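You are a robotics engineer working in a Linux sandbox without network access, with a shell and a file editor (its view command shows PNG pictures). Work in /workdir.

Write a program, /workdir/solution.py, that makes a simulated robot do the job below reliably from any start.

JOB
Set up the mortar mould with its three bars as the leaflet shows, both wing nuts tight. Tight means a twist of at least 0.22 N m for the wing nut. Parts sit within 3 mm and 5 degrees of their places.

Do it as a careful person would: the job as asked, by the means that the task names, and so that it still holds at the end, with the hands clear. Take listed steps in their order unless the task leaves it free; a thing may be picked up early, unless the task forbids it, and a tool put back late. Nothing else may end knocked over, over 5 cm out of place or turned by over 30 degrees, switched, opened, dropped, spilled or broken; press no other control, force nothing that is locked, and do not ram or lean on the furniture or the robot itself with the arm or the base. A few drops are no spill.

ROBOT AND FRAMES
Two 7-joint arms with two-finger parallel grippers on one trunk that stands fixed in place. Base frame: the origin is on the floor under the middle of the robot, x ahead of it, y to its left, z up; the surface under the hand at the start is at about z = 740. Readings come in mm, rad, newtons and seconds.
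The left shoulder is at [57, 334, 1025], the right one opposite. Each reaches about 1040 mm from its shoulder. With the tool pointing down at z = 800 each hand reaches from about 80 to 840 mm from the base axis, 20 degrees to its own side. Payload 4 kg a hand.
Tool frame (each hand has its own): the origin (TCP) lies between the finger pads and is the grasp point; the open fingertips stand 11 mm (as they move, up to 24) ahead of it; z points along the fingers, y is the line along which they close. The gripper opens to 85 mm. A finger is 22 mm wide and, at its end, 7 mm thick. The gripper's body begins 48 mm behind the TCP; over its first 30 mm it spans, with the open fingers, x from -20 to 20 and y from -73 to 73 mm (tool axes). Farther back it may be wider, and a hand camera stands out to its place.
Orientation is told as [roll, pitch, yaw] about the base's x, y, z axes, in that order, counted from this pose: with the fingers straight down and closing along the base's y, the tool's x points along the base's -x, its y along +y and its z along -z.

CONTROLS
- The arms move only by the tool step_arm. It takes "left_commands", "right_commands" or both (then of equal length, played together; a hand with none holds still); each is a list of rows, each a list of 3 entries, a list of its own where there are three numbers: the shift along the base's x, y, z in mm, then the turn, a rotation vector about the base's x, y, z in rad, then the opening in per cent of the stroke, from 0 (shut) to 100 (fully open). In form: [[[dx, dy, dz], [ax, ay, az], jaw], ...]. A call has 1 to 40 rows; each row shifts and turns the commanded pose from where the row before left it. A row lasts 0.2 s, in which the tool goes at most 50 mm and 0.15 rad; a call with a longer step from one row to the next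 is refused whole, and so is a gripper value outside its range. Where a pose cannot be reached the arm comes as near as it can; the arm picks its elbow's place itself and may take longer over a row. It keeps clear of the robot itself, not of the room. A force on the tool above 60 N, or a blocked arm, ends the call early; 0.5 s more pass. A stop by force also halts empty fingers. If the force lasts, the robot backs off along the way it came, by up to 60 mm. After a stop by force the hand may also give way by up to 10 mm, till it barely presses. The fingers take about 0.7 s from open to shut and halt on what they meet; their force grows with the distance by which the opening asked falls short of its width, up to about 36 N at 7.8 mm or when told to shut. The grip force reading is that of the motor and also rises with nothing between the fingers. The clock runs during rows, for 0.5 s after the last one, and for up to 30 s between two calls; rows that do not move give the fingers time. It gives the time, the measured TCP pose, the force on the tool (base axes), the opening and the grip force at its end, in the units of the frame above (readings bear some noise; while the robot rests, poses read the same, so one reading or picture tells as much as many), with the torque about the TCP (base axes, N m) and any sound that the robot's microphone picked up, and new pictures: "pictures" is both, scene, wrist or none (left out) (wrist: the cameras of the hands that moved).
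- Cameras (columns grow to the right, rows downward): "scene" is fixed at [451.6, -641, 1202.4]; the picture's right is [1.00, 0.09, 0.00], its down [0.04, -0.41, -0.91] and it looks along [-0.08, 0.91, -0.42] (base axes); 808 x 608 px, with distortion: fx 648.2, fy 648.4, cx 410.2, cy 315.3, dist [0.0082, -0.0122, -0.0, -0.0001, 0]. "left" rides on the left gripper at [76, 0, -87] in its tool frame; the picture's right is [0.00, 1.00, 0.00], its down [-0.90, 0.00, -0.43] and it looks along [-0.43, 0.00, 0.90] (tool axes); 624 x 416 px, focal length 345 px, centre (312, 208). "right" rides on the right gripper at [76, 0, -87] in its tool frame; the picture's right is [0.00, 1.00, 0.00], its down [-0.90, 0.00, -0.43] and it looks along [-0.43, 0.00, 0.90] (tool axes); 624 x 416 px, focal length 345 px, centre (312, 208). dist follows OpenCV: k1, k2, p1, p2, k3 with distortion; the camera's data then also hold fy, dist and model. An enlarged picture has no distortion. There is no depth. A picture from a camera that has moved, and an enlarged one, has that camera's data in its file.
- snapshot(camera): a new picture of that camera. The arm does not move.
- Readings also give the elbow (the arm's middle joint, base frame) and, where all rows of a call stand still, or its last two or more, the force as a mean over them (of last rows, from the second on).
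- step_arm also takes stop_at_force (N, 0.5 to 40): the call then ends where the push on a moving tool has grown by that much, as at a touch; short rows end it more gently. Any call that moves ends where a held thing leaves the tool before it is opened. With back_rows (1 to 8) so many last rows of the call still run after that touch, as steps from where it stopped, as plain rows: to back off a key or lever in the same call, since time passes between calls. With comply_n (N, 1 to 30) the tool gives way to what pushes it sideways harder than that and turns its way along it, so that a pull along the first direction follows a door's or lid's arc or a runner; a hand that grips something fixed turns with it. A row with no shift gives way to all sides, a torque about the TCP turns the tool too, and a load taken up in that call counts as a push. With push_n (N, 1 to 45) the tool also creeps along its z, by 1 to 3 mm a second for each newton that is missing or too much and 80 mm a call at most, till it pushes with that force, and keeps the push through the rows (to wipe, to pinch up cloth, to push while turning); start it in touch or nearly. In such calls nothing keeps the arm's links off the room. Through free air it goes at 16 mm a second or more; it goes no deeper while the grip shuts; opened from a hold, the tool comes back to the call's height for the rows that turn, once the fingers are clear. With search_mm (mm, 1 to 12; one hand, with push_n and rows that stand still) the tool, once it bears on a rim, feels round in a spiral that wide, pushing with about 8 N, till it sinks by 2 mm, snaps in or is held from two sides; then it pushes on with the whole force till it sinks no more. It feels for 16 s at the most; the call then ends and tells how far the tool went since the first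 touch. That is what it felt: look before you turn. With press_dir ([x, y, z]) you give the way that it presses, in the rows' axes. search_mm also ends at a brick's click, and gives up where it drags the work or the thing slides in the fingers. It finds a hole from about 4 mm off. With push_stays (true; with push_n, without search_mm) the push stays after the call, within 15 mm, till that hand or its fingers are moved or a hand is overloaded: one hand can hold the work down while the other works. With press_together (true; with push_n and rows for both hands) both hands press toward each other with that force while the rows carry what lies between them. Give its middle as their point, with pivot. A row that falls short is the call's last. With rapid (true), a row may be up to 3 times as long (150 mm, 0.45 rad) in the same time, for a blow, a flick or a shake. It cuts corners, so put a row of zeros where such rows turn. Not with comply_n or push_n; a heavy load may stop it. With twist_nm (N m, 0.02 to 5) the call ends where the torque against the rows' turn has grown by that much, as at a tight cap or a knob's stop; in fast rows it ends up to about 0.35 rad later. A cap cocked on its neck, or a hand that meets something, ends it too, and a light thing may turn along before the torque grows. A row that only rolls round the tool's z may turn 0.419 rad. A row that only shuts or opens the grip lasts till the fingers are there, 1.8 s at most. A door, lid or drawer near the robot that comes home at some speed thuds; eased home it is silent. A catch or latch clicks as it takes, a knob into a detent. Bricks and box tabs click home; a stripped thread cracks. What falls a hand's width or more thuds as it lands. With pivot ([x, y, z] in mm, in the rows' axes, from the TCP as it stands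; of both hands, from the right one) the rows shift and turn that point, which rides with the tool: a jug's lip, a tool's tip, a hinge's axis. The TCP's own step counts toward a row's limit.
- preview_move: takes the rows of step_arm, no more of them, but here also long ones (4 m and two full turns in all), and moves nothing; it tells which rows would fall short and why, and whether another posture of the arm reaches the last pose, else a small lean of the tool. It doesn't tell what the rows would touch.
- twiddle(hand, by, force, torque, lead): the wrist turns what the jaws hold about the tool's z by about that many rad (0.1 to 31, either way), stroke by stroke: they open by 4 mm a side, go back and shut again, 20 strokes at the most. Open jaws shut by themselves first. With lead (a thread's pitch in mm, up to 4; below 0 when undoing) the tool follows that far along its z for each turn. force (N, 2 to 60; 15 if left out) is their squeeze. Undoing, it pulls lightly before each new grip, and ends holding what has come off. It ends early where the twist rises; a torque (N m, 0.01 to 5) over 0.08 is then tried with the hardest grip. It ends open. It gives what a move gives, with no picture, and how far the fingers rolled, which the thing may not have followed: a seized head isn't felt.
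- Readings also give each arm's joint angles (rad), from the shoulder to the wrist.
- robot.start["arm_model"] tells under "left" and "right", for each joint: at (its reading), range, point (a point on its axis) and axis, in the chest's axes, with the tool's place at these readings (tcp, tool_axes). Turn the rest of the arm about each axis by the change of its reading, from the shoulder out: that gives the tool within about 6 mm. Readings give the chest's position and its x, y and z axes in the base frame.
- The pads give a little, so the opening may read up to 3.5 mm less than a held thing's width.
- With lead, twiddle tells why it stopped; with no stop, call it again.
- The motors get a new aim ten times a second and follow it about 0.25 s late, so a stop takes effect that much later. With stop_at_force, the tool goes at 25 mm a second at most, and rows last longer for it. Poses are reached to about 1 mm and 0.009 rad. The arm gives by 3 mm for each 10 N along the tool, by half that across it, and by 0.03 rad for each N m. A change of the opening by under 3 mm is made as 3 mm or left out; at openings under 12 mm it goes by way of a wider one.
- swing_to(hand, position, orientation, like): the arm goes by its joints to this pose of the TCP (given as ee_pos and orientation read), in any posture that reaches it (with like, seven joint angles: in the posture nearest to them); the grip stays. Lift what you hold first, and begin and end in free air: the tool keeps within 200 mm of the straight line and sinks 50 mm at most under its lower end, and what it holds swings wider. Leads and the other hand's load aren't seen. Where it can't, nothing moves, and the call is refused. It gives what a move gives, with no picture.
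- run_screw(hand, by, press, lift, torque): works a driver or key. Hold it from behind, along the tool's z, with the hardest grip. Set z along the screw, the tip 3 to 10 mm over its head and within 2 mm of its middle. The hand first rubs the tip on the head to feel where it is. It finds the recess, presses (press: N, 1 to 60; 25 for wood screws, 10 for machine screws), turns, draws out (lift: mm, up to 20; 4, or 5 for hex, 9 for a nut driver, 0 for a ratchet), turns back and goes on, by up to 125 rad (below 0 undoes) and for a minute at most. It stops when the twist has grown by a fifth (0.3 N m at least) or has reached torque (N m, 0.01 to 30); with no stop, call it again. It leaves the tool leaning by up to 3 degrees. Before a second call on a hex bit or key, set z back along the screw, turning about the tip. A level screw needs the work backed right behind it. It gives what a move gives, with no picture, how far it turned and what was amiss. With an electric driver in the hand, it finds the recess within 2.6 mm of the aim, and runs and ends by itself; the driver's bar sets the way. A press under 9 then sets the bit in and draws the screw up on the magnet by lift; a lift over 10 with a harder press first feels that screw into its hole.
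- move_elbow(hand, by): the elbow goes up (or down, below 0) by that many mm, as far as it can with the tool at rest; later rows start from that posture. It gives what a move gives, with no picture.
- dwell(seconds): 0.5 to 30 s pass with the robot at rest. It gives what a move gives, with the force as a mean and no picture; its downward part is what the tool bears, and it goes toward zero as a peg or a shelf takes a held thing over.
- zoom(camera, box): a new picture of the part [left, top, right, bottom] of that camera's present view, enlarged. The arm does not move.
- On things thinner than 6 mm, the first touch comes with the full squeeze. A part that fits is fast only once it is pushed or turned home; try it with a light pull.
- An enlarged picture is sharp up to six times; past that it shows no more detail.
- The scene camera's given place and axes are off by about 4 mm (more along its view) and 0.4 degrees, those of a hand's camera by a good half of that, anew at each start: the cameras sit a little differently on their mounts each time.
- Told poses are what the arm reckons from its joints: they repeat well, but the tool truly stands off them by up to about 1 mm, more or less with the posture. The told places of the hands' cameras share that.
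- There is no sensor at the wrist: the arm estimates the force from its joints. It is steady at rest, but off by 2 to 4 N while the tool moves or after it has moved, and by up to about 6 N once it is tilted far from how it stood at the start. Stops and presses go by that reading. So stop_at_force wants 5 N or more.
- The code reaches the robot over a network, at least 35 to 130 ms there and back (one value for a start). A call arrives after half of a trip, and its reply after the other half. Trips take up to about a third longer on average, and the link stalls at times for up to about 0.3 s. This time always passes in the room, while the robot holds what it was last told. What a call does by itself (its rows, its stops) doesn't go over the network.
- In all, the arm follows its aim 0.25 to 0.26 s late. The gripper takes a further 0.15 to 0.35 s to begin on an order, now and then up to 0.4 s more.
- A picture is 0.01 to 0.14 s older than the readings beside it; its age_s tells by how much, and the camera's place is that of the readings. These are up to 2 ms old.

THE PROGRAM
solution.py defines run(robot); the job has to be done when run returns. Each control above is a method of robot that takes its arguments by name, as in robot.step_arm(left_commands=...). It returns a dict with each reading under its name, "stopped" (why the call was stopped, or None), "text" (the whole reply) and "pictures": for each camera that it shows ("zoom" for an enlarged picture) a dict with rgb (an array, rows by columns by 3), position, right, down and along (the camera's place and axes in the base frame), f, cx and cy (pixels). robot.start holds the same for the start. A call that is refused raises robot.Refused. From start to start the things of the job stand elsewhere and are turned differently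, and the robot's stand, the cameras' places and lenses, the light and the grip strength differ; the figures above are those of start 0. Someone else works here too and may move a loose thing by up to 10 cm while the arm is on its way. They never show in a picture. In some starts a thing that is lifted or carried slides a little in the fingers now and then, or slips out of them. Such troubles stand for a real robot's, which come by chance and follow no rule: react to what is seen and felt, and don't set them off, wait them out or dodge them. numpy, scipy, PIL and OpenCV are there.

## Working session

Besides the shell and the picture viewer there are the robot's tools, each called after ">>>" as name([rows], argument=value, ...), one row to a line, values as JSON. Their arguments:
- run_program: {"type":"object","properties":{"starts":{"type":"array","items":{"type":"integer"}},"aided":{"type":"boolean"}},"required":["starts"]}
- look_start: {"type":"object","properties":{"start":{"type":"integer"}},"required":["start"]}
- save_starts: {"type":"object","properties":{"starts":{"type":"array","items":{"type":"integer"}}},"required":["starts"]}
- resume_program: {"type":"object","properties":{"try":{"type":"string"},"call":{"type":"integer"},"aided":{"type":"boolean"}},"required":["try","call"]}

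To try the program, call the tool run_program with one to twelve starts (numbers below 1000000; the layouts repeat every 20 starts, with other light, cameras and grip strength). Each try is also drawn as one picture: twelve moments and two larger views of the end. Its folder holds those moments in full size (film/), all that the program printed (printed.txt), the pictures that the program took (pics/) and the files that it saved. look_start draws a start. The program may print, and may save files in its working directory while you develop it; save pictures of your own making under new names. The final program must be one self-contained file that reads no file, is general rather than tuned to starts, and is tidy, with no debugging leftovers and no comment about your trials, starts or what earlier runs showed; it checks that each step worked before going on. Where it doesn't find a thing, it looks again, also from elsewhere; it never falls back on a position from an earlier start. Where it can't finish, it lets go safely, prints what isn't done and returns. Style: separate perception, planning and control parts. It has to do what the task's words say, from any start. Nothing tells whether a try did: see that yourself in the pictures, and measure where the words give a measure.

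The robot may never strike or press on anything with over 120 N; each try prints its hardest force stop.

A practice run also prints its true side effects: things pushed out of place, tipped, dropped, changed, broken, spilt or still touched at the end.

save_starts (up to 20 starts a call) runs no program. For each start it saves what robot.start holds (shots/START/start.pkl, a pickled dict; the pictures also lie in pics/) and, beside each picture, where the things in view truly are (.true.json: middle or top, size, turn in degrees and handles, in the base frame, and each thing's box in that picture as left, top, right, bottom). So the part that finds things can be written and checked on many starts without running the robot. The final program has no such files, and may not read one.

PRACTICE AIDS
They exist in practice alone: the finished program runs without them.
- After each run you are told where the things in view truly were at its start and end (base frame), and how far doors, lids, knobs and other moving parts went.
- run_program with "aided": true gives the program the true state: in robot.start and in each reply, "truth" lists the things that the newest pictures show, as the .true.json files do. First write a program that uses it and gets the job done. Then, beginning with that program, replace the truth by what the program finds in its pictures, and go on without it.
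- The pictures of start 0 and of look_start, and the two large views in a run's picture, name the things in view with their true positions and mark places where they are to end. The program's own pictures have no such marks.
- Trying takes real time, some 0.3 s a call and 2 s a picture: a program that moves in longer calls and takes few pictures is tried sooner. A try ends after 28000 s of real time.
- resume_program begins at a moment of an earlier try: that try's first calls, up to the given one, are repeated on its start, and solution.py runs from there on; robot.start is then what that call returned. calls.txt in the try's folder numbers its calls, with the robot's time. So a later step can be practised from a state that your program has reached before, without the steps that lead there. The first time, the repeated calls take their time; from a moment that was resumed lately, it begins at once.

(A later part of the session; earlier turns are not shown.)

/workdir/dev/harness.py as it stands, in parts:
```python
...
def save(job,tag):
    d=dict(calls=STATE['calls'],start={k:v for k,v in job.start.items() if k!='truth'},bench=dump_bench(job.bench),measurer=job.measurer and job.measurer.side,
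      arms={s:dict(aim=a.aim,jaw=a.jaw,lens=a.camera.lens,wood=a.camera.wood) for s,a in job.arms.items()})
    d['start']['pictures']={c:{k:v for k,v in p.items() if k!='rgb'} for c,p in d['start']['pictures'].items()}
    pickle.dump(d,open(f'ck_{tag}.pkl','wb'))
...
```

```bash
cd /workdir; cat src/40_bench.py src/25_models.py
```

```text
# ======================================================================================
# Perception: what stands where
# ======================================================================================

ON_SIDE = turn(90 * DEG * X)
GREY, BRASS = ("grey",), ("brass",)
LYING_NUT = shift(0, 10.6, BOSS_RADIUS) @ ON_SIDE
LYING_DIVIDER = shift(-20, 0, 3.85) @ turn(90 * DEG * Y)
LYING_BAR = shift(-42, 0, 3.8) @ turn(85.5 * DEG * Y)
LYING_WALL = shift(0, 20, 6) @ ON_SIDE
LYING_GUIDE = shift(0, 6, 9) @ ON_SIDE


def on_end(shape):
    length, _, height = shape.skin.max(axis=0)
    return shift(-height / 2, 0, length) @ turn(90 * DEG * Y)


def likenesses(shape, frame):
    """The pose and, for a part whose top is just like its bottom, the same pose turned over."""
    if shape not in (WALL, DIVIDER, FRAME, GUIDE):
        return [frame]
    return [frame, frame @ shift(z=np.ptp(shape.skin[:, 2])) @ turn(np.pi * Y)]


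LAID_OUT = [
    Stance(BASE, ("grey", "red", "blue"), PLATE_TOP),
    Stance(WALL, GREY, 40.0),
    Stance(FRAME, ("red",), 16.0),
    Stance(GUIDE, ("blue",), 12.0),
    Stance(RACK, ("grey", "brass"), 18.0),
    Stance(HOLDER, ("grey", "yellow"), 32.0),
    Stance(NUT, GREY, 9.0, 2 * np.pi, LYING_NUT, 2.0),
]
GLARE = 0.4
COLOURS = {WALL: ("grey", "wood"), NUT: GREY, BLACK_BAR: GREY, YELLOW_BAR: ("yellow", "brass"), DIVIDER: BRASS,
           FRAME: ("red",), GUIDE: ("blue",)}
BOARD = BoardStance(LEAFLET, ("white",), 0.0, 2 * np.pi, cell=5.0)
KIT = [BASE, RACK, HOLDER, FRAME, GUIDE, YELLOW_BAR] + [WALL, NUT, BLACK_BAR] * 2 + [DIVIDER] * 4
SLOTS = {DIVIDER: (RACK, RACK_SLOTS), BLACK_BAR: (HOLDER, HOLDER_HOLES), YELLOW_BAR: (HOLDER, HOLDER_HOLES)}
WORK_AREA = ((180.0, -480.0), (950.0, 720.0))

# How far a thing may be from where it is thought to be: shifts and turns about x, y and z.
NEARBY = np.array([2.0, 2.0, 1.5, 0.002, 0.002, 0.02])
IN_SLOT = np.array([1.5, 1.5, 0.5, 0.02, 0.02, 0.03])
IN_SEAT = np.array([0.7, 0.7, 0.7, 0.003, 0.003, 0.02])
OVER_SEAT = np.array([0.7, 0.7, 8.0, 0.03, 0.03, 0.02])
ON_STUD = np.array([0.5, 0.5, 8.0, 0.01, 0.01, 0.3])
ANYHOW = np.array([3.0, 3.0, 3.0, 0.1, 0.1, 0.1])
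IN_HAND = np.array([4.0, 0.3, 4.0, 0.004, 0.1, 0.004])


@dataclass(eq=False)
class Thing:
    """If it stands in a holder or in the mould, seat is its pose in that holder's frame."""
    shape: Shape
    frame: np.ndarray = None
    holder: "Thing" = None
    seat: np.ndarray = None

    @property
    def name(self):
        return self.shape.name

    def solids(self):
        return self.shape.solids_at(self.frame)

    def skin(self):
        return apply(self.frame, self.shape.skin)

    def middle(self):
        return apply(self.frame, self.shape.middle)

    def lies_on(self, other):
        """Whether some of it is right above the other thing, which is not what it stands in."""
        skin = self.skin()
        return other not in (self, self.holder) and any(
            (solid.entry(self.middle() - 1e6 * Z, skin, -0.5) < 1).any() for solid in other.solids())

    def lift(self):
        """How far it has to rise to be clear of what it stands in."""
        sunk = self.holder.skin()[:, 2].max() - self.skin()[:, 2].min() if self.holder else 0.0
        return 15.0 + max(sunk, 0.0)


def overlap(first, second):
    """How much of the smaller of two things would be within the other, from 0 to 1."""
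    def inside(one, other):
        points = apply(one.frame, np.vstack([one.shape.skin, np.tile(one.shape.core, (len(one.shape.skin) // 8, 1))]))
        return np.mean(np.min([solid.gap(points) for solid in other.solids()], axis=0) < -1.5)
    return max(inside(first, second), inside(second, first))


def squared(shape, frame):
    """A lying nut may have rolled until a wing touches; it is gripped just as if it had not."""
    if shape is not NUT or abs(frame[2, 2]) > 0.7:
        return frame
    return frame @ turn(-wrap(np.arctan2(frame[2, 0], frame[2, 1]), np.pi) * Z)


def fit_either_way(shape, frame, *arguments, **options):
    """As fit, but also tries the poses that look much the same: a wall turned round, a nut turned a little."""
    angles = {WALL: [180], NUT: [-20, -10, 10, 20]}.get(shape, [])
    found, *others = (fit(shape, squared(shape, frame) @ turn(angle * DEG * Z), *arguments, **options)
                      for angle in (0, *angles))
    return best_of([found] + [other for other in others if other.support > found.support + 0.03])


def colour_match(thing, views, others):
    """How well the views show a part's colour where it is thought to be, from 0 to 1."""
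    if thing.shape not in COLOURS:
        return 1.0
    points = apply(thing.frame, thing.shape.core)
    colours = np.vstack([view.colours(view.pixels(points), view.tints)[view.shows(points, others)]
                         for view in views])
    colours = colours[colours[:, 2] < GLARE]
    return min(1.0, 2 * tint_share(colours, COLOURS[thing.shape]).mean()) if len(colours) else 1.0


class Bench:
    """The things on the table whose places are known, and those that have yet to be found."""

    FAINT, SURE, GONE, CROWDING = 0.1, 0.24, 0.3, 0.3

    def __init__(self):
        self.table, self.left_edge, self.spots = 740.0, 440.0, np.zeros((0, 3))
        self.things, self.lost, self.refuted = [], [Thing(shape) for shape in KIT], []
        self.base, self.top = self.lost[0], None
        self.random = np.random.default_rng(0)

    def loose(self, shape):
        return [thing for thing in self.things if thing.shape is shape and thing.holder is not self.base]

    def next_up(self, shape):
        """The loose parts of a shape that may be taken next: first those that lie on other things."""
        parts = self.loose(shape)
        return [part for part in parts if any(map(part.lies_on, self.things))] or parts

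    def mould(self, shapes):
        """The base and the parts built in on it, as far as they are of these shapes."""
        return [thing for thing in self.things
                if thing.shape in shapes and self.base in (thing, thing.holder)]

    def seated(self, shape, seat):
        """The part that is built in at the seat, if there is one."""
        return next((part for part in self.mould((shape,)) if distance(part.seat, seat) < 20), None)

    def solids(self, *without):
        return [solid for thing in self.things if thing not in without for solid in thing.solids()]

    def put(self, thing, frame, holder=None, seat=None):
        """Notes where a thing is; what stands in it goes along."""
        thing.frame, thing.holder, thing.seat = frame, holder, seat
        if thing in self.lost:
            self.lost.remove(thing)
            self.things.append(thing)
        for other in self.things:
            if other.holder is thing:
                other.frame = frame @ other.seat

    def forget(self, thing):
        if thing in self.things:
            self.things.remove(thing)
            self.lost.append(thing)

    def revise(self, views, area):
        """Follows the things that have shifted, forgets those that are gone and seeks lost ones in likely places."""
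        for thing in [thing for thing in self.things if not thing.holder and thing.shape in KIT]:
            found = fit(thing.shape, thing.frame, views, others=self.solids(thing))
            if found.seen > len(thing.shape.edges) / 4 and found.support < self.GONE:
                self.forget(thing)
            elif found.seen > len(thing.shape.edges) / 4 and found.support > 2 * self.GONE:
                self.put(thing, self.settled(thing.shape, found.frame))
        self.accept(self.on_table(views, area), views)
        self.accept([*self.in_slots(views), *self.in_seats(views)], views)

    def search(self, views, area):
        """As revise, but with close views in which lost parts can be made out however they lie."""
        self.revise(views, area)
        for _ in range(2):
            self.accept(self.astray(views, area), views, self.CROWDING)

    def hints(self, views):
        """The few places in the work area where lost parts most seem to lie."""
        places = []
        for _, seen in self.ranked(self.astray(views, WORK_AREA), views, self.CROWDING):
            if all(np.linalg.norm(seen.middle() - place) > 80 for place in places):
                places.append(seen.middle())
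        return places[:4]

    def wanted(self, shape):
        return [thing for thing in self.lost if thing.shape is shape]

    def on_table(self, views, area):
        """Likely places of fixtures, and of parts not seen so far, as they are laid out; each with its merit."""
        for stance in LAID_OUT:
            if any(thing.frame is None or thing.shape not in COLOURS for thing in self.wanted(stance.shape)):
                for score, frame in candidates(stance, views, area, self.table, 8):
                    found = fit_either_way(stance.shape, frame, views)
                    yield score * found.support, Thing(stance.shape, self.settled(stance.shape, found.frame))

    def astray(self, views, area):
        """Likely places of lost parts, however they lie; each with its merit."""
        shapes, solids = [shape for shape in COLOURS if self.wanted(shape)], self.solids()
        clues = [Clues(view, self.things, solids, self.top) for view in views if shapes]
        for tile in tiles(area):
            grid = level_grid(tile, self.table, 40.0).reshape(-1, 3)
            shown = {clue: (clue.view.shows(grid, solids) & self.is_open(grid)).mean() for clue in clues}
            near = [clue for clue in sorted(clues, key=shown.get)[-4:] if shown[clue] > 0.03]
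            ground = Ground(near, solids, self.table, tile, self.is_open) if len(near) > 1 else None
            for shape in shapes if ground else ():
                for frame in likely_poses(shape, near, ground, self.random):
                    found = self.fit_fallen(shape, frame, [clue.view for clue in near], solids)
                    votes, seen = novelty(shape, found.frame[None], near).ravel()
                    part = Thing(shape, self.settled(shape, found.frame))
                    yield 0.8 * found.support * votes / max(seen, 70) * self.is_open(part.middle()[None])[0], part

    def fit_fallen(self, shape, frame, views, solids):
        """Fits a part as resting on the bare table, unless it is clearly propped up by something."""
        free = fit_either_way(shape, frame, views, ANYHOW, solids, axes=pose(apply(frame, shape.middle)))
        frame = shift(*apply(free.frame, shape.middle)[:2], self.table) @ shape.laid(free.frame)
        rested = fit_either_way(shape, frame, views, others=solids, trials=lattice((6, 1.5), (6, 1.5), 0, 0, 0, 0))
        return rested if rested.support > free.support - 0.06 else free

    def is_open(self, points):
        """Which of the points are over the table, and not over the leaflet."""
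        points = points * (1, 1, 0) + (0, 0, self.table + 1)
        covered = [solid.gap(points) < 0 for leaflet in self.loose(LEAFLET) for solid in leaflet.solids()]
        return (self.top.gap(points) < 0) & ~np.any(covered, axis=0)

    def settled(self, shape, frame):
        """The pose, made level and brought onto the table as far as it all but is so."""
        frame = squared(shape, frame)
        up = min(np.vstack([frame[:3, :3].T, -frame[:3, :3].T]), key=lambda axis: -axis[2])
        middle = pose(apply(frame, shape.middle))
        levelled = middle @ turn(np.cross(up, Z)) @ inverse(middle) @ frame
        if np.abs(apply(levelled - frame, shape.skin)[:, 2]).max() < 1.5:
            frame = levelled
        above = apply(frame, shape.skin)[:, 2].min() - self.table
        return shift(z=-above if above < 2 else 0) @ frame

    def in_slots(self, views):
        """Likely places of lost dividers and bars in their holders, each with its merit."""
        for shape, (kind, slots) in SLOTS.items():
            for holder, x in itertools.product(self.loose(kind) if self.wanted(shape) else (), slots):
                seat = shift(x, 0, HOLDER_FLOOR)
                found = fit(shape, holder.frame @ seat, views, IN_SLOT, holder.solids())
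                yield 0.5 * found.support, Thing(shape, found.frame, holder, seat)

    def in_seats(self, views):
        """Lost parts that are seen in, or stuck over, the seats that they were meant for."""
        for part in self.lost:
            if part.holder is self.base and self.base in self.things:
                found = self.fit_over_seat(part, views)
                merit = 0.45 * found.support * min(1.0, found.seen / 60)
                yield merit, Thing(part.shape, found.frame, self.base, part.seat)

    def ranked(self, sightings, views, crowding):
        """The sightings, best first, but for faint ones and those that overlap others by more than crowding."""
        solids = self.solids()
        sightings = [(merit * colour_match(seen, views, solids) * self.trust(seen), seen) for merit, seen in sightings]
        for merit, seen in sorted(sightings, key=lambda pair: -pair[0]):
            clashes = (overlap(seen, other) > crowding for other in self.things
                       if other is not seen.holder and other.holder not in self.lost)
            if merit > self.FAINT and self.wanted(seen.shape) and not any(clashes):
                yield merit, seen

    def accept(self, sightings, views, crowding=0.0):
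        """Takes the best sightings for the lost things."""
        for merit, seen in self.ranked(sightings, views, crowding):
            if merit > self.SURE:
                self.put(self.wanted(seen.shape)[0], seen.frame, seen.holder, seen.seat)

    def refute(self, thing):
        """Notes that a closer look has shown no such thing at its place."""
        self.refuted.append(replace(thing))
        self.forget(thing)

    def trust(self, seen):
        """Falls each time that such a thing has been refuted at that place."""
        return 0.85 ** sum(other.shape is seen.shape and np.linalg.norm(other.middle() - seen.middle()) < 10
                           for other in self.refuted)

    def map_table(self, views):
        """Notes the leaflet, which is in the hands' way, the spots with bare wood round them and the table's top."""
        score, frame = candidates(BOARD, views, WORK_AREA, self.table, 1)[0]
        if score > 0.4:
            self.things.append(Thing(LEAFLET, frame))
        grid = level_grid(WORK_AREA, self.table, 5.0)
        bare = ndimage.binary_closing(plan_view(views, grid, ("wood",))[..., 0] > 0.3)
        room = 5.0 * ndimage.distance_transform_edt(np.pad(bare, 1))[1:-1, 1:-1]
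        self.spots = grid[::6, ::6][room[::6, ::6] > 45]
        patches = ndimage.label(room > 10)[0]
        widest = grid[patches == np.bincount(patches[patches > 0]).argmax()]
        self.top = Solid((widest[:, None] + block((-15, 15), (-15, 15), (-5, 5)).corners).reshape(-1, 3))

    def note_edge(self, view):
        """Notes how far to the left the table is seen to go; beyond it there may be anything."""
        grid = level_grid(((330, 300), (800, 900)), self.table, 5.0)
        wood = ndimage.binary_opening(plan_view([view], grid, ("wood",))[..., 0] > 0.5, np.ones((5, 9)))
        for y in grid[wood.any(axis=1), 0, 1]:
            if 0 < y - self.left_edge < 30:
                self.left_edge = y

    def follow(self, thing, view):
        """Measures a thing that is about to be picked up; tells whether it is still there."""
        found = fit_either_way(thing.shape, thing.frame, [view], IN_SLOT if thing.holder else NEARBY,
                               self.solids(thing), reaches=(6, 4, 2),
                               trials=lattice((4.5, 1.5), (4.5, 1.5), 0, 0, 0, 0))
        if found.support < self.GONE:
            self.refute(thing)
            return False
        thing.frame = found.frame if thing.holder else self.settled(thing.shape, found.frame)
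        return True

    def follow_mould(self, shapes, view, spread=NEARBY):
        """Measures the mould by its parts of these shapes; tells whether it is still there."""
        parts, whole = self.mould(shapes), Shape("mould")
        for part in parts:
            whole.join(part.shape, pose() if part is self.base else part.seat)
        flat = level(*self.base.frame[:2, 3], self.table, yaw_of(self.base.frame))
        found = fit(whole, flat, [view], spread, self.solids(*parts), reaches=(6, 3, 2))
        if found.support < self.GONE:
            self.forget(self.base)
            return False
        self.put(self.base, found.frame)
        return True

    def follow_load(self, thing, expected, view):
        """Measures a thing that may have slid between the fingers; tells whether it is seen there."""
        spread = IN_HAND * (1, 1, 1, 3, 1, 3) if thing.shape in BARS else IN_HAND
        near, far = (fit(thing.shape, expected, [view], spread, axes=view.tool @ shift(z=12),
                         reaches=(4, 3, 2), trials=trials)
                     for trials in (lattice((3, 0.5), 0, (2, 1), 0, (0.04, 0.02), 0),
                                    lattice((8, 1), 0, (12, 1.5), 0, (0.24, 0.03), 0)))
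        found = far if far.support > near.support + 0.08 else near
        thing.frame = found.frame if found.support >= self.GONE else expected
        return found.support >= self.GONE

    def fit_over_seat(self, part, views):
        """Fits a part that is in its seat, or stuck on the way there; a nut may be turned any way."""
        def fitted(spread, rise, yaw=0):
            return fit(part.shape, self.base.frame @ part.seat @ turn(yaw * DEG * Z), views, spread,
                       self.solids(part), trials=lattice(0, 0, (rise, 1), 0, 0, 0) + rise * np.eye(6)[2])

        if part.shape is NUT:
            return best_of(fitted(ON_STUD, 10, yaw) for yaw in range(0, 180, 12))
        home, stuck = fitted(IN_SEAT, 0), fitted(OVER_SEAT, 15)
        return stuck if 0.85 * stuck.support > home.support else home

    def above_seat(self, part, view):
        """How far a part stands above its seat; None if it is not seen there."""
        found = self.fit_over_seat(part, [view])
        if found.support < (0.58 if part.shape is NUT else 0.42):  # A bare stud looks half like a nut.
            self.refute(part)
            return None
        part.frame = found.frame
        if part.shape is NUT:
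            part.seat = level(*place_of(part.seat), yaw_of(inverse(self.base.frame) @ found.frame))
        return (part.skin() - apply(self.base.frame @ part.seat, part.shape.skin))[:, 2].max()

# A part's frame has its origin under its middle, x along its length and z up as it is built in.
PLATE_TOP, WALL_TOP, FRAME_TOP, GUIDE_TOP, STUD_TOP = 12.0, 52.0, 68.0, 80.0, 96.0
STUD_X, PIN_X, PIN_Y, PIN_TOP = 110.0, 86.0, 26.0, 24.0
GROOVES = (-72.0, -24.0, 24.0, 72.0)
BAR_HOLES = (-48.0, 0.0, 48.0)
COLLAR_LOW, COLLAR_HIGH = 58.0, 76.0
RACK_SLOTS, HOLDER_HOLES, HOLDER_FLOOR = (-66.0, -22.0, 22.0, 66.0), (-55.0, 0.0, 55.0), 6.0
WING = [(7.0, 2.6), (18.1, 8.4), (19.8, 20.3), (13.0, 21.2), (6.7, 11.2)]
BOSS_RADIUS, BOSS_HEIGHT = 8.4, 11.2


def base_shape():
    shape = Shape("mould base").prism(rectangle(127.6, 49.6), 0, PLATE_TOP)
    for end in (-1, 1):
        stud = (end * STUD_X, 0)
        shape.rod(stud, PLATE_TOP, STUD_TOP - 1, 3.95, rims=(False, False))
        shape.rod(stud, STUD_TOP - 1, STUD_TOP, 3.9, 3.1, rims=(False, True))
        for side in (-1, 1):
            pin = (end * PIN_X, side * PIN_Y)
            shape.rod(pin, PLATE_TOP, PIN_TOP - 4, 3, rims=(False, False))
            shape.rod(pin, PIN_TOP - 4, PIN_TOP, 3, 1.75, rims=(False, True))
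    return shape


def wall_shape():
    """The grooves are on the side of positive y."""
    outline = [(-94, -6), (94, -6), (94, 6)]
    for x in GROOVES[::-1]:
        outline += [(x + 4.25, 6), (x + 4.25, 2), (x - 4.25, 2), (x - 4.25, 6)]
    shape = Shape("wall", 2.0).prism(outline + [(-94, 6)], 0, 40)
    for end in (-1, 1):
        shape.hole((end * PIN_X, 0, 39.8), 3.3).hole((end * PIN_X, 0, 0.2), 3.3, facing=-1)
    return shape


def frame_shape():
    half = [(98, -28), (122, -12), (122, 12), (98, 28)]
    shape = Shape("hopper frame").prism(half + [(-x, -y) for x, y in half], 0, 16, solid=False)
    shape.prism(rectangle(68, 21)[::-1], 0, 16, solid=False)
    for end in (-1, 1):
        shape.hole((end * STUD_X, 0, 15.2), 4.5).hole((end * STUD_X, 0, 0.8), 4.5, facing=-1)
        shape.solids.append(block((-68, 68), (21 * end, 28 * end), (0, 16)))
        shape.solids.append(Solid([(end * x, y, z) for x, y in half + [(68, 28), (68, -28)]
                                   for z in (0, 15.3)]))
    return shape


def guide_shape():
    shape = Shape("bar guide").prism(rectangle(122, 9), 0, 12, solid=False)
    shape.solids.append(block((-122, 122), (-9, 9), (0, 11.3)))
    for x in (-STUD_X, *BAR_HOLES, STUD_X):
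        shape.hole((x, 0, 11.2), 4.5).hole((x, 0, 0.8), 4.5, facing=-1)
    return shape


def bar_shape(name):
    shape = Shape(name, 2.0).rod((0, 0), 0, 3, 2.0, 3.8, rims=(True, False))
    shape.rod((0, 0), 3, COLLAR_LOW, 3.8, rims=(True, False))
    shape.rod((0, 0), COLLAR_LOW + 0.5, COLLAR_HIGH - 0.5, 8.4)
    return shape.rod((0, 0), COLLAR_HIGH - 0.5, 83.6, 4.0, rims=(False, True))


def nut_shape():
    """The wings stand along x."""
    shape = Shape("wing nut", 1.5).rod((0, 0), 0.2, BOSS_HEIGHT - 0.2, BOSS_RADIUS)
    shape.hole((0, 0, BOSS_HEIGHT - 0.2), 4.4).hole((0, 0, 0.2), 4.4, facing=-1)
    for yaw in (0, np.pi):
        shape.prism(WING, -2.1, 2.1, frame=turn(yaw * Z) @ turn(90 * DEG * X))
    return shape


def rack_shape():
    comb = [(-90, 0), (90, 0), (90, 18)]
    for x in RACK_SLOTS[::-1]:
        comb += [(x + 4.7, 18), (x + 4.7, HOLDER_FLOOR), (x - 4.7, HOLDER_FLOOR), (x - 4.7, 18)]
    return Shape("divider holder").prism(comb + [(-90, 18)], -30, 30, frame=turn(90 * DEG * X))


BASE, WALL, FRAME, GUIDE, NUT = base_shape(), wall_shape(), frame_shape(), guide_shape(), nut_shape()
DIVIDER = Shape("divider", 2.0).prism(rectangle(3.85, 23.35), 0.1, 39.9)
BLACK_BAR, YELLOW_BAR = bar_shape("black bar"), bar_shape("yellow bar")
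BARS = (BLACK_BAR, YELLOW_BAR)
RACK, HOLDER = rack_shape(), Shape("bar holder").prism(rectangle(77, 26), 0, 32)

LEAFLET = Shape("leaflet", 8.0).prism([(0, 0), (193, 0), (153, 265)], -210, 210,
                                      frame=pose(axes=np.column_stack([Y, Z, X])))

FULL_OPENING = 85.0


def fingertip(opening):
    """How far the fingertips stand ahead of the TCP."""
    return np.sqrt(57.5 ** 2 - (opening / 2 - 5.6) ** 2) - 33.0


def pads_shape(opening):
    """The edges of the finger pads that the hand's own camera sees, in the tool frame."""
    shape, tip = Shape("pads", 1.5), fingertip(opening)
    for side in (-1, 1):
        face = side * opening / 2
        for y in (face + side * 1.4, face + side * 6.6):
            shape.mark((11, y, tip - 36), (11, y, tip - 4), X)
        shape.mark((-11, face, tip - 34), (-11, face, tip - 5), -side * Y)
        shape.mark((-7, face, tip), (7, face, tip), -side * Y)
    return shape


def finger_solids(opening):
    """The fingers and their links in the tool frame."""
    face, tip = opening / 2, fingertip(opening)
    sections = (
        (11.0, [(face, tip), (face + 7.5, tip), (face, tip - 38), (face + 13, tip - 24),
                (face + 14, tip - 38)]),
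        (13.5, [(face + 2, tip - 38), (face + 15, tip - 33), (face + 31, tip - 47),
                (face + 31, tip - 56), (face + 2, tip - 50)]),
        (19.5, [(face + 1.5, tip - 41), (face + 12, tip - 41), (face + 30, tip - 54),
                (min(face + 58, 70), -80), (8, -80)]))
    return [Solid([(x, side * y, z) for x in (-half, half) for y, z in section])
            for side in (-1, 1) for half, section in sections]


PALM = block((-20, 20), (-38, 38), (-100, -54))
WRIST_SOLIDS = [PALM, drum(39, (-150, -96)), drum(48, (-350, -150)),
                block((30, 102), (-24, 24), (-130, -70)), block((0, 85), (-48, 48), (-215, -155))]
```

```bash
cd /workdir; ls runs/037_start23/pics/*.png | sed 's/.*\///; s/.png//; s/_left/L/; s/_right/R/' | tr '\n' ' '; echo; cat dev/harness.py | head -80; cat devsol build lg
```

```text
000L 000R 000_scene 008L 010L 013L 017L 019L 022L 029R 031R 037R 039R 046L 054L 056L 067L 071L 081L 086L 088L 094L 096L 101L 106L 108L 114L 118L 128L 135R 138R 140R 146R 148R 155R 160L 164L 166L 172L 176L 185L 188L 190L 197L 199L 204L 210L 212L 219L 221L 226L 230L 233L 238L 240L 245L 251R 257R 259R 266R 271R 276R 285L 287L 295L 297L 305L 309L 311L 318L 320L 328L 399R 401R 412R 415R 417R 421R 423R 434R 437R 439R 445R 447R 458R 461R 463R 468R 470R 477R 479R 486R 488R 496R 498R 509L 511L 517L 519L 527L 588L 664L 727L 743L 746L 751R 755R 757R 763R 767R 777R 782R 784R 790R 794R 801R 805R 807R 813R 815R 821R 
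exec(open('/workdir/dev/load.py').read())
import traceback,functools
LOG=open('log.txt','a');STATE={'calls':0,'t':0,'n':0,'depth':0,'keep':True}
def fmt(a):
    if isinstance(a,(float,np.floating)):return '%.2f'%a
    if isinstance(a,(Thing,Shape)):return a.name
    if isinstance(a,Arm):return a.side[0].upper()
    if isinstance(a,Step):return a.title
    if isinstance(a,np.ndarray) and a.shape==(4,4):return P(a)
    if isinstance(a,Grip):return 'grip'+P(a.hold)
    if isinstance(a,(list,tuple)) and a and isinstance(a[0],(Thing,Shape)):return '/'.join(x.name for x in a)
    return str(a)
def log(*a):print('%d %.0fs'%(STATE['calls'],STATE['t']),*map(fmt,a),file=LOG,flush=True)
def print_(*a,**k):
    if not k:log('PRINT',*a)
    _print(*a,**k)
import builtins;_print=builtins.print;print=print_
_fit=fit
def fit(shape,frame,views,*a,**k):
    f=_fit(shape,frame,views,*a,**k)
    if len(views)==1 and shape.name!='pads' and not(len(a) and a[0] is ON_STUD and f.support<.68):
        fr=sys._getframe(1)
        while fr.f_code.co_name in('<genexpr>','fit_either_way','fit_over_seat','best_of','fitted'):fr=fr.f_back
        others=k.get('others',a[1] if len(a)>1 else ())
        STATE['n']+=1
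        log('  #%d'%STATE['n'],fr.f_code.co_name,shape.name,'sup %.2f n%d'%(f.support,f.seen),np.round(six(inverse(frame)@f.frame),1))
        if STATE['keep']:
            os.makedirs('dbg',exist_ok=True)
            cv2.imwrite('dbg/%03d.jpg'%STATE['n'],draw(views[0],[Trace(views[0],shape,f.frame,others).search(2)],1.5),[1,80])
            pickle.dump(dict(call=STATE['calls'],view={**pack(views[0]),'rgb':None,'png':cv2.imencode('.png',views[0].rgb.astype(np.uint8))[1]},shape=shape.name,frame=frame,result=f.frame,others=[(s.corners.astype('f4'),s.planes.astype('f4')) for s in others]),open('dbg/%03d.pkl'%STATE['n'],'wb'))
    return f
def wrap_method(cls,name,before=None,after=None):
    f=getattr(cls,name)
    def g(self,*a,**k):
        if before:before(self,*a,**k)
        t=time.process_time();out=f(self,*a,**k);STATE['dt']=time.process_time()-t
        if after:after(out,self,*a,**k)
        return out
    setattr(cls,name,g)
def state(arm):return 'F%s M%s op%.1f q7 %.2f'%(np.round(STATE['last'][arm.side+'_ft_force'],1),np.round(arm.moment,2),arm.opening,arm.joints[6])
def keep_views(bench,views,area):
    STATE['rev']=STATE.get('rev',0)+1
    pickle.dump(dict(views=[pack(v) for v in views],area=area,bench=dump_bench(bench),truth=STATE.get('truth')),open('revise%d.pkl'%STATE['rev'],'wb'))
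    log('revise%d'%STATE['rev'],'edge',bench.left_edge,len(views),'views; lost',[t.name for t in bench.lost] if len(bench.lost)<9 else 'all')
_accept=Bench.accept
def accept(self,s,views,*a):
    s=list(s);before=list(self.lost);so=self.solids();s2=[(m*colour_match(x,views,so),x) for m,x in s];_accept(self,s,views,*a);s=sorted(s2,key=lambda p:-p[0])
    got=[t for t in before if t not in self.lost];used=[any(x.frame is t.frame for t in got) for m,x in s]
    if s:log('  accept','; '.join('%s %.2f %s'%(x.name,m,P(x.frame) if len(before)<5 else '') for (m,x),u in zip(s,used) if u),'| rejected',' '.join('%s %.2f'%(x.name,m) for (m,x) in [p for p,u in zip(s,used) if not u][:3]))
Bench.accept=accept
wrap_method(Bench,'revise',keep_views,lambda o,b,v,a:len(v)>3 and log('  revised in %.0fs; lost'%STATE['dt'],[t.name for t in b.lost]))
wrap_method(Bench,'search',None,lambda o,b,*a:log('  searched in %.0fs; lost'%STATE['dt'],[t.name for t in b.lost]))
wrap_method(Bench,'hints',None,lambda o,b,*a:log('  hints in %.0fs'%STATE['dt'],*np.round(o)))
wrap_method(Bench,'above_seat',None,lambda o,b,t,*a:log('  above_seat',t,o))
wrap_method(Job,'plan',None,lambda o,j,*a:log('plan %.1fs'%STATE['dt'],*((o.thing,o.side,o.cost,o.grip,o.goal) if o else ('none',a[0]))))
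wrap_method(Job,'pick',None,lambda o,j,p:log('picked',state(j.arms[p.side])))
wrap_method(Job,'drag',lambda j,t:log('drag',t,t.frame),lambda o,j,t:log('dragged to',t.frame))
wrap_method(Job,'set_down',None,lambda o,j,arm,g:log('set down',g,g.frame))
wrap_method(Job,'insert',None,lambda o,j,arm,step,seat:log('inserted',np.round(six(inverse(j.bench.base.frame@seat)@arm.tool@inverse(arm.hold)),1),state(arm)))
wrap_method(Job,'screw',lambda j,*a:STATE.update(c0=STATE['calls']),lambda o,j,arm,*a:log('  screwed: twist %.2f in %d calls'%(o,STATE['calls']-STATE['c0'])))
DROP={'first':0,'again':0,'rng':None,'done':0}
_go=Job.go
def go(self,arm,goal):
    rng=DROP['rng']
    if arm.load and rng and DROP['done']<2 and rng.random()<(DROP['again'] if DROP['done'] else DROP['first']):
        DROP['done']+=1
        poses=route(arm.reach,arm.aim,goal,arm.joints[6],self.room(arm.load),arm.opening,arm.load.shape.solids_at(inverse(arm.hold)))
        rows=arm.rows(poses+[goal]*3);k=int(rng.integers(0,len(rows)-2)) if rng.random()>DROP.get('late',0) else int(rng.integers(max(0,len(rows)-14),len(rows)-3))
        arm.set_jaws(arm.grip.width+14);rows=rows[:k]+[[m,s,arm.jaw] for m,s,_ in rows[k:k+3]]
        log('DROP',arm.load,'at row',k)
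        arm.play(rows);raise Setback('injected drop went unnoticed')
    _go(self,arm,goal)
Job.go=go
class Proxy:
    def __init__(s,r):s.r=r;s.start=r.start;s.Refused=r.Refused
    def __getattr__(s,n):
        f=getattr(s.r,n)
        def g(**k):
            STATE['calls']+=1;out=f(**k);STATE['t']=out.get('time',STATE['t']);STATE['last']=out
            if out.get('truth'):STATE['truth']=out['truth']
#!/bin/bash
cd /workdir; printf "exec(open('/workdir/dev/harness.py').read())\ndef run(robot):\n    %s\n" "${1:-dev_run(robot)}" > solution.py; cat solution.py
#!/bin/bash
cd /workdir; cat src/*.py > solution.py; python3 -m pyflakes solution.py 2>/dev/null; wc -l solution.py
#!/bin/bash
d=${1:-$(ls -d /workdir/runs/* | tail -1)}
sed -e 's/stopped in row \([0-9]*\) ([a-z]* hand): the force on the tool changed by as much as was asked; the commanded pose now lies on the row.s line, as far along as the tool got/TOUCH@\1/' -e 's/np.float..//g' -e 's/  */ /g' $d/log.txt | grep -v '! step_arm TOUCH' | cut -c1-${W:-330}
```

```bash
cd /workdir; python3 - <<'E'
from PIL import Image, ImageDraw
import glob
def sheet(r,ns,out):
    fs=[glob.glob(f'runs/{r}/pics/{n:03d}_*.png')[0] for n in ns]
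    m=Image.new('RGB',(624*3,416*((len(fs)+2)//3)))
    for i,f in enumerate(fs):
        im=Image.open(f).convert('RGB').resize((624,416)); ImageDraw.Draw(im).text((5,5),f.split('/')[-1],fill='yellow')
        m.paste(im,((i%3)*624,(i//3)*416))
    m.save(out)
sheet('037_start23',[415,417,421,423,434,437,439,445,447,461,463,468],'/tmp/a.png')
E
```

```text
(no output)
```

View /tmp/a.png

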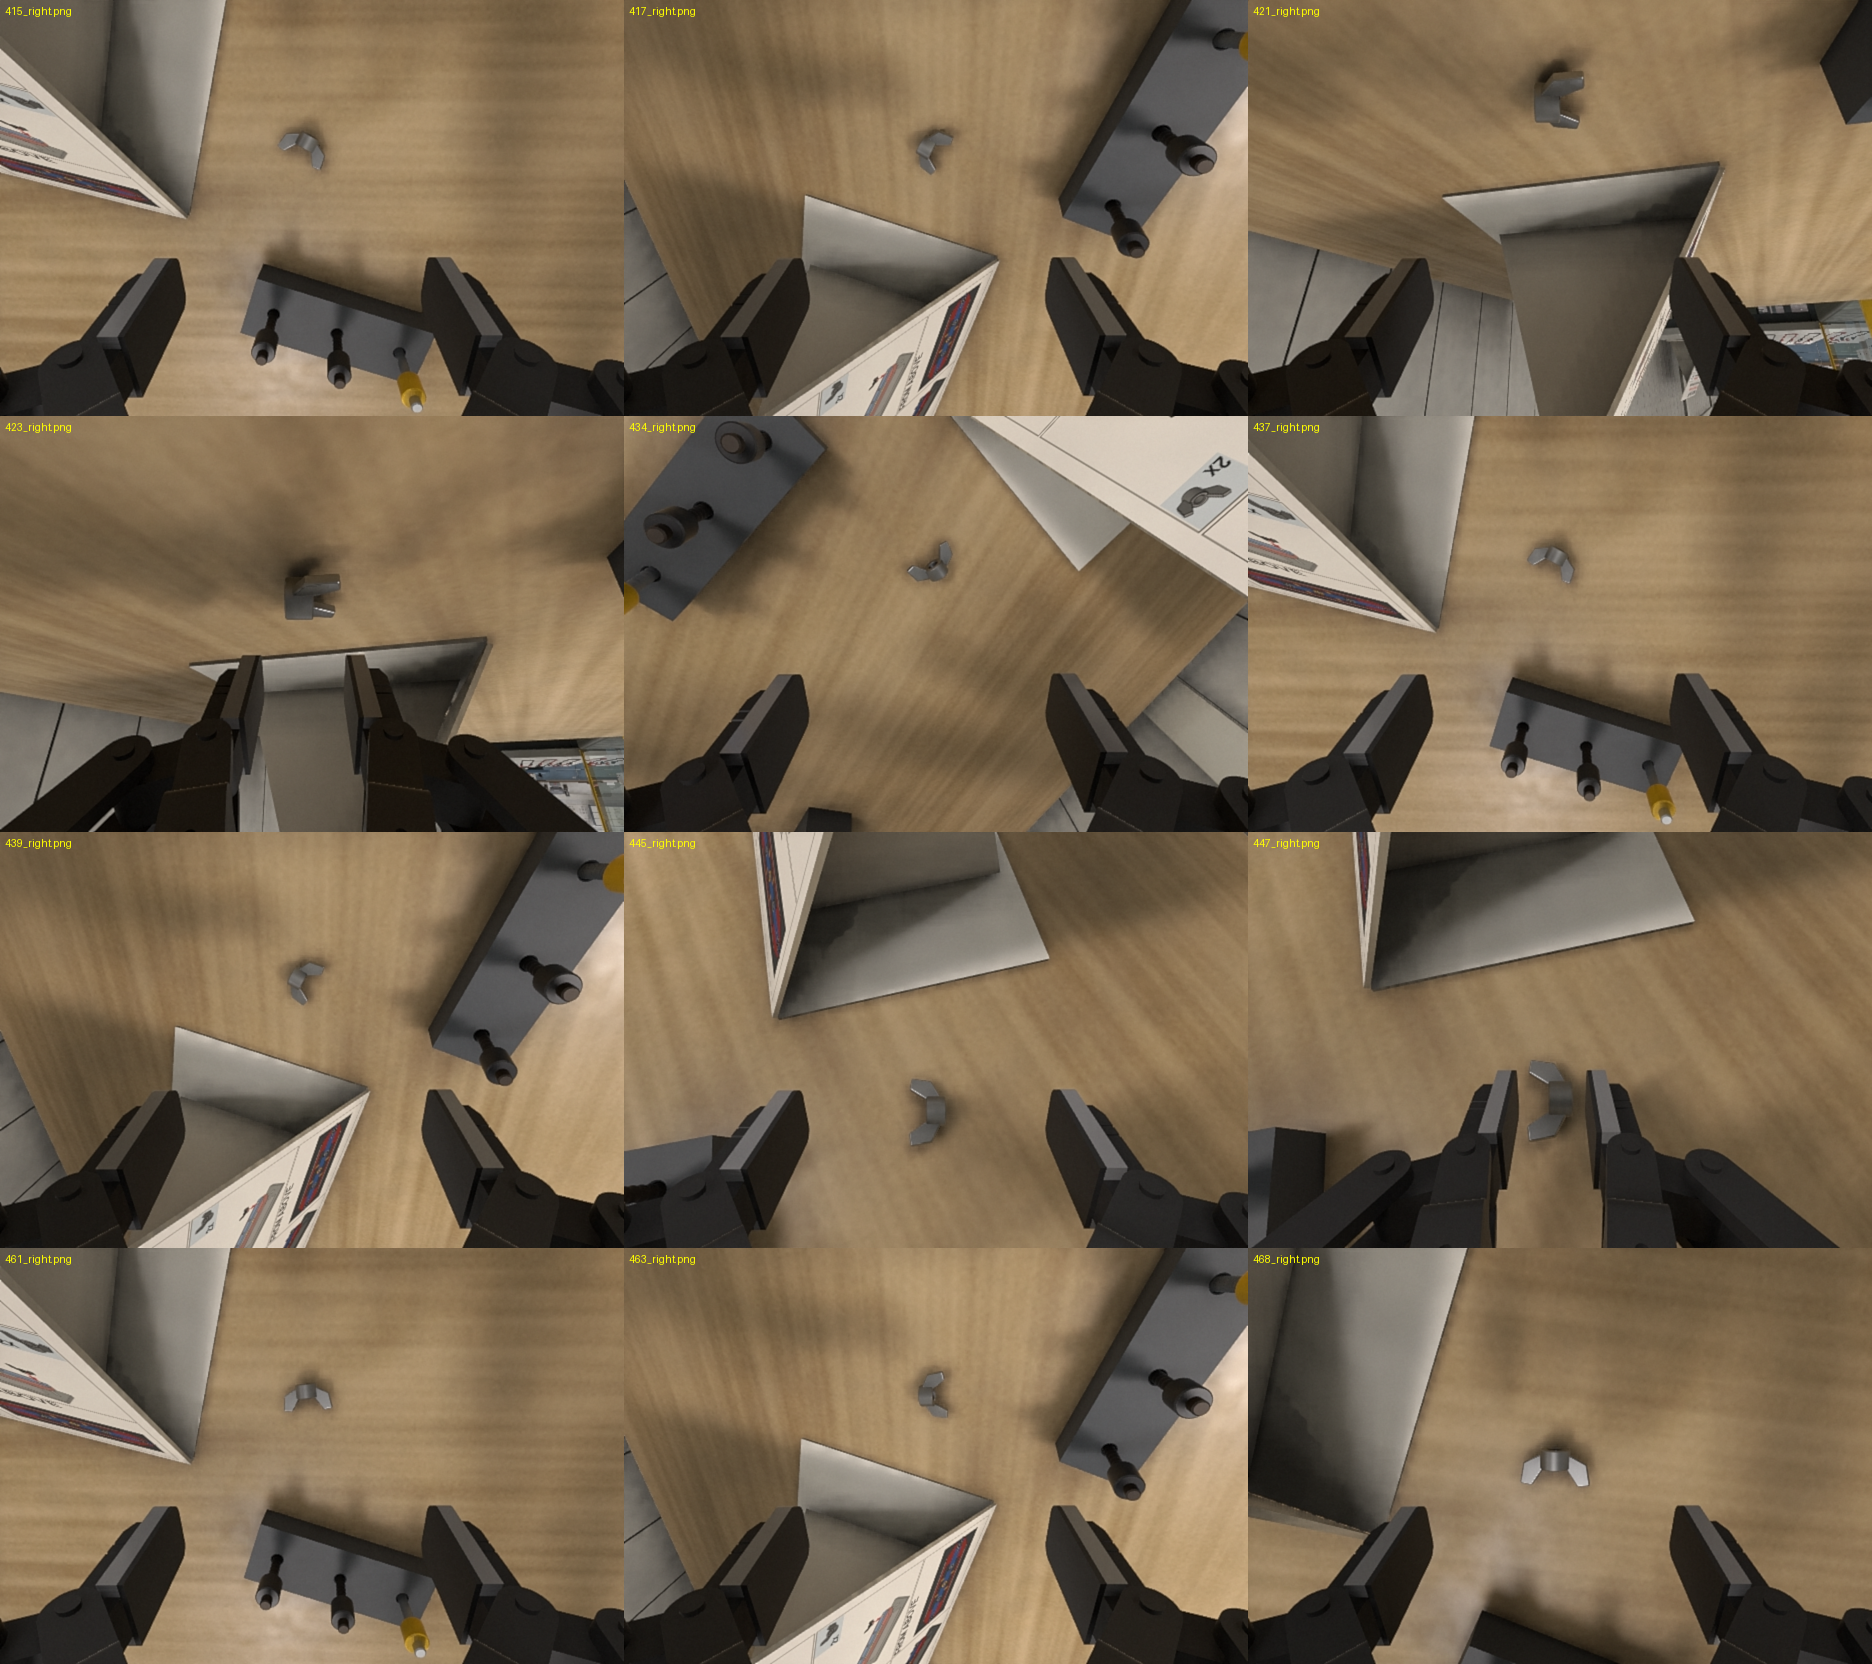

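```bash
cd /workdir; sed -n '399,405p;421,428p;445,452p' runs/037_start23/calls.txt; cat > solution.py <<'E'
def run(robot):
    from PIL import Image
    print(robot.start['right_opening'], robot.start['right_finger_force'], robot.start['right_ee_pos'], robot.start['right_orientation'])
    p=robot.snapshot(camera='right')
    r=robot.step_arm(right_commands=[[[0,0,0],[0,0,0],0]]*3)
    print(r['text'][:900])
    p=robot.snapshot(camera='right')
    r=robot.step_arm(right_commands=[[[0,0,8],[0,0,0],0]]*3)
    print(r['right_opening'])
    p=robot.snapshot(camera='right')
E
```

```text
399 906.9 s snapshot
400 909.5 s step_arm
401 911.1 s step_arm
402 912.9 s step_arm
403 914.4 s step_arm
404 916.2 s step_arm
405 918.5 s step_arm
421 970.2 s snapshot
422 972.7 s step_arm
423 974.8 s step_arm
424 976.3 s step_arm
425 979.8 s step_arm
426 983.0 s step_arm
427 984.6 s move_elbow
428 984.8 s snapshot
445 1018.3 s step_arm
446 1018.4 s snapshot
447 1020.9 s step_arm
448 1021.0 s snapshot
449 1023.1 s step_arm
450 1024.8 s step_arm
451 1026.2 s step_arm
452 1027.4 s step_arm
```

>>> resume_program(try="037_start23", call=448)

```text
start 23: the program ran to its end; ended at 1024 s after 5 calls; force stops 0; side effects: bm nut0 is still touched; picture: runs/038_start23/film.png
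truly, at the start (base frame, mm): mould base middle [500.0, 177.0, 788.0], turned -74.0 degrees; grooved wall middle [388.0, 91.0, 760.0], turned 93.0 degrees; grooved wall middle [634.0, 410.0, 760.0], turned 38.0 degrees; brass divider middle [480.0, -83.0, 766.0], turned -90.0 degrees; brass divider middle [480.0, -127.0, 766.0], turned -90.0 degrees; brass divider middle [481.0, -171.0, 766.0], turned -90.0 degrees; brass divider middle [481.0, -215.0, 766.0], turned -90.0 degrees; red hopper frame middle [659.0, 163.0, 748.0], turned -85.0 degrees; blue bar guide middle [567.0, -241.0, 746.0], turned 83.0 degrees; black collared bar middle [675.0, -216.0, 788.0], turned -108.0 degrees; yellow collared bar middle [658.0, -268.0, 788.0], turned -108.0 degrees; black collared bar middle [691.0, -164.0, 788.0], turned -108.0 degrees; wing nut middle [828.0, -190.0, 748.0], turned -118.0 degrees; wing nut middle [688.0, -15.0, 748.0], turned -146.0 degrees; divider holder middle [481.0, -149.0, 749.0], turned -90.0 degrees; bar holder middle [675.0, -216.0, 756.0], turned -108.0 degrees
truly, at the end (base frame, mm): mould base middle [500.0, 177.0, 788.0], turned -74.0 degrees; grooved wall middle [525.0, 185.0, 772.0], turned 106.0 degrees; grooved wall middle [475.0, 170.0, 772.0], turned -74.0 degrees; brass divider middle [507.0, 155.0, 772.0], turned -74.0 degrees; brass divider middle [520.0, 108.0, 772.0], turned -74.0 degrees; brass divider middle [494.0, 201.0, 772.0], turned -74.0 degrees; brass divider middle [481.0, 247.0, 772.0], turned 106.0 degrees; red hopper frame middle [501.0, 177.0, 800.0], turned -74.0 degrees; blue bar guide middle [500.0, 177.0, 814.0], turned -74.0 degrees; black collared bar middle [675.0, -216.0, 788.0], turned -108.0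 degrees; yellow collared bar middle [658.0, -268.0, 788.0], turned -108.0 degrees; black collared bar middle [691.0, -164.0, 788.0], turned -108.0 degrees; wing nut middle [451.0, 0.0, 781.0], turned 36.0 degrees; wing nut middle [531.0, 72.0, 832.0], turned -117.0 degrees; divider holder middle [480.0, -148.0, 749.0], turned -90.0 degrees; bar holder middle [675.0, -216.0, 756.0], turned -108.0 degrees
40.0 22.0 [444.9, 13.3, 773.4] [-0.019, -0.703, -1.03]
time: 1022.4
left_ee_pos: [420.2, 469.9, 1040.3]
left_orientation: [0.0, 0.003, -3.138]
left_ft_force: [0.5, -1.2, -0.5]
left_mean force: [0.55, -1.2, -0.46]
left_moment: [0.14, 0.0, -0.06]
left_opening: 85.3
left_finger_force: 0.1
left_joint angles: [-0.356, 0.199, 0.023, 1.653, -0.005, 1.286, 0.377]
left_elbow: [136.1, 364.0, 1436.8]
right_ee_pos: [444.9, 13.3, 773.4]
right_orientation: [-0.019, -0.703, -1.03]
right_ft_force: [2.3, 0.7, 0.9]
right_mean force: [2.39, 0.81, 1.07]
right_moment: [-0.12, -0.27, -0.35]
right_opening: 40.0
right_finger_force: 21.9
right_joint angles: [1.143, 1.063, 0.157, 1.288, 0.489, 1.225, 0.796]
right_elbow: [218.1, 3.1, 1228.1]
right joints allow a turn about the tool's z of: [4.887, -2.618]
chest position: [-0.1, -0.1, 1024.7]
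chest axes: [[1.0, 0.0, 0.0], [0.0, 1.0, 0.0], [0.0, 0.0, 1.0]]
40.0
```

```bash
cd /workdir; sed -n '368,440p' runs/037_start23/calls.txt | awk '{printf "%s:%s ", $1, substr($4,1,4)}'; cat runs/037_start23/pics/447_right.json | head -c 600
```

```text
368:step 369:snap 370:step 371:snap 372:step 373:prev 374:snap 375:step 376:snap 377:step 378:step 379:step 380:step 381:step 382:step 383:swin 384:swin 385:step 386:step 387:snap 388:step 389:step 390:snap 391:step 392:snap 393:step 394:step 395:move 396:prev 397:snap 398:step 399:snap 400:step 401:step 402:step 403:step 404:step 405:step 406:swin 407:swin 408:step 409:step 410:snap 411:step 412:step 413:snap 414:step 415:snap 416:step 417:step 418:prev 419:snap 420:step 421:snap 422:step 423:step 424:step 425:step 426:step 427:move 428:snap 429:step 430:snap 431:step 432:step 433:step 434:step 435:step 436:prev 437:snap 438:step 439:snap 440:step {"position": [811.7, -212.3, 912.6], "right": [0.8827, -0.47, 0.0063], "down": [-0.4415, -0.8337, -0.3316], "along": [0.1611, 0.29, -0.9434], "f": 345.1, "cx": 312.0, "cy": 208.0, "age_s": 0.046}
```

>>> resume_program(try="037_start23", call=422)

```text
start 23: the program ran to its end; ended at 977 s after 5 calls; force stops 0; side effects: bm nut0 is still touched; picture: runs/039_start23/film.png
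truly, at the start (base frame, mm): mould base middle [500.0, 177.0, 788.0], turned -74.0 degrees; grooved wall middle [388.0, 91.0, 760.0], turned 93.0 degrees; grooved wall middle [634.0, 410.0, 760.0], turned 38.0 degrees; brass divider middle [480.0, -83.0, 766.0], turned -90.0 degrees; brass divider middle [480.0, -127.0, 766.0], turned -90.0 degrees; brass divider middle [481.0, -171.0, 766.0], turned -90.0 degrees; brass divider middle [481.0, -215.0, 766.0], turned -90.0 degrees; red hopper frame middle [659.0, 163.0, 748.0], turned -85.0 degrees; blue bar guide middle [567.0, -241.0, 746.0], turned 83.0 degrees; black collared bar middle [675.0, -216.0, 788.0], turned -108.0 degrees; yellow collared bar middle [658.0, -268.0, 788.0], turned -108.0 degrees; black collared bar middle [691.0, -164.0, 788.0], turned -108.0 degrees; wing nut middle [828.0, -190.0, 748.0], turned -118.0 degrees; wing nut middle [688.0, -15.0, 748.0], turned -146.0 degrees; divider holder middle [481.0, -149.0, 749.0], turned -90.0 degrees; bar holder middle [675.0, -216.0, 756.0], turned -108.0 degrees
truly, at the end (base frame, mm): mould base middle [500.0, 177.0, 788.0], turned -74.0 degrees; grooved wall middle [525.0, 185.0, 772.0], turned 106.0 degrees; grooved wall middle [475.0, 170.0, 772.0], turned -74.0 degrees; brass divider middle [507.0, 155.0, 772.0], turned -74.0 degrees; brass divider middle [520.0, 108.0, 772.0], turned -74.0 degrees; brass divider middle [494.0, 201.0, 772.0], turned -74.0 degrees; brass divider middle [481.0, 247.0, 772.0], turned 106.0 degrees; red hopper frame middle [501.0, 177.0, 800.0], turned -74.0 degrees; blue bar guide middle [500.0, 177.0, 814.0], turned -74.0 degrees; black collared bar middle [675.0, -216.0, 788.0], turned -108.0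 degrees; yellow collared bar middle [658.0, -268.0, 788.0], turned -108.0 degrees; black collared bar middle [691.0, -164.0, 788.0], turned -108.0 degrees; wing nut middle [823.0, -186.0, 772.0], turned -84.0 degrees; wing nut middle [531.0, 72.0, 832.0], turned -117.0 degrees; bar holder middle [675.0, -216.0, 756.0], turned -108.0 degrees; leaflet middle [908.0, 94.0, 873.0], turned -104.0 degrees
51.2 0.1 [815.1, -187.4, 764.1] [-0.002, 0.256, -3.011]
time: 975.0
left_ee_pos: [420.3, 469.7, 1040.3]
left_orientation: [0.0, 0.004, -3.138]
left_ft_force: [-0.2, -0.7, 0.4]
left_mean force: [-0.27, -0.71, 0.39]
left_moment: [0.1, -0.05, 0.1]
left_opening: 85.3
left_finger_force: 0.1
left_joint angles: [-0.356, 0.199, 0.023, 1.653, -0.005, 1.286, 0.377]
left_elbow: [136.0, 364.0, 1436.8]
right_ee_pos: [815.2, -187.5, 764.6]
right_orientation: [-0.002, 0.258, -3.011]
right_ft_force: [0.3, -1.3, 1.4]
right_mean force: [0.32, -0.88, 1.28]
right_moment: [0.09, -0.32, -0.04]
right_opening: 40.0
right_finger_force: 22.2
right_joint angles: [0.164, 1.218, -0.091, 0.703, 0.119, 0.967, -0.108]
right_elbow: [449.8, -271.0, 1171.2]
right joints allow a turn about the tool's z of: [3.316, -3.491]
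chest position: [-0.1, -0.1, 1024.7]
chest axes: [[1.0, 0.0, 0.0], [0.0, 1.0, 0.0], [0.0, 0.0, 1.0]]
40.0
```

```bash
cd /workdir; python3 - <<'E'
from PIL import Image, ImageDraw
import glob
fs=sorted(glob.glob('runs/039_start23/pics/*right.png'))[-3:]
print(fs)
m=Image.new('RGB',(624*3,416))
for i,f in enumerate(fs):
    im=Image.open(f).convert('RGB').crop((156,180,468,388)).resize((624,416),Image.LANCZOS)
    m.paste(im,((i%3)*624,0))
m.save('/tmp/a.png')
E
```

```text
['runs/039_start23/pics/473_right.png', 'runs/039_start23/pics/475_right.png', 'runs/039_start23/pics/477_right.png']
```

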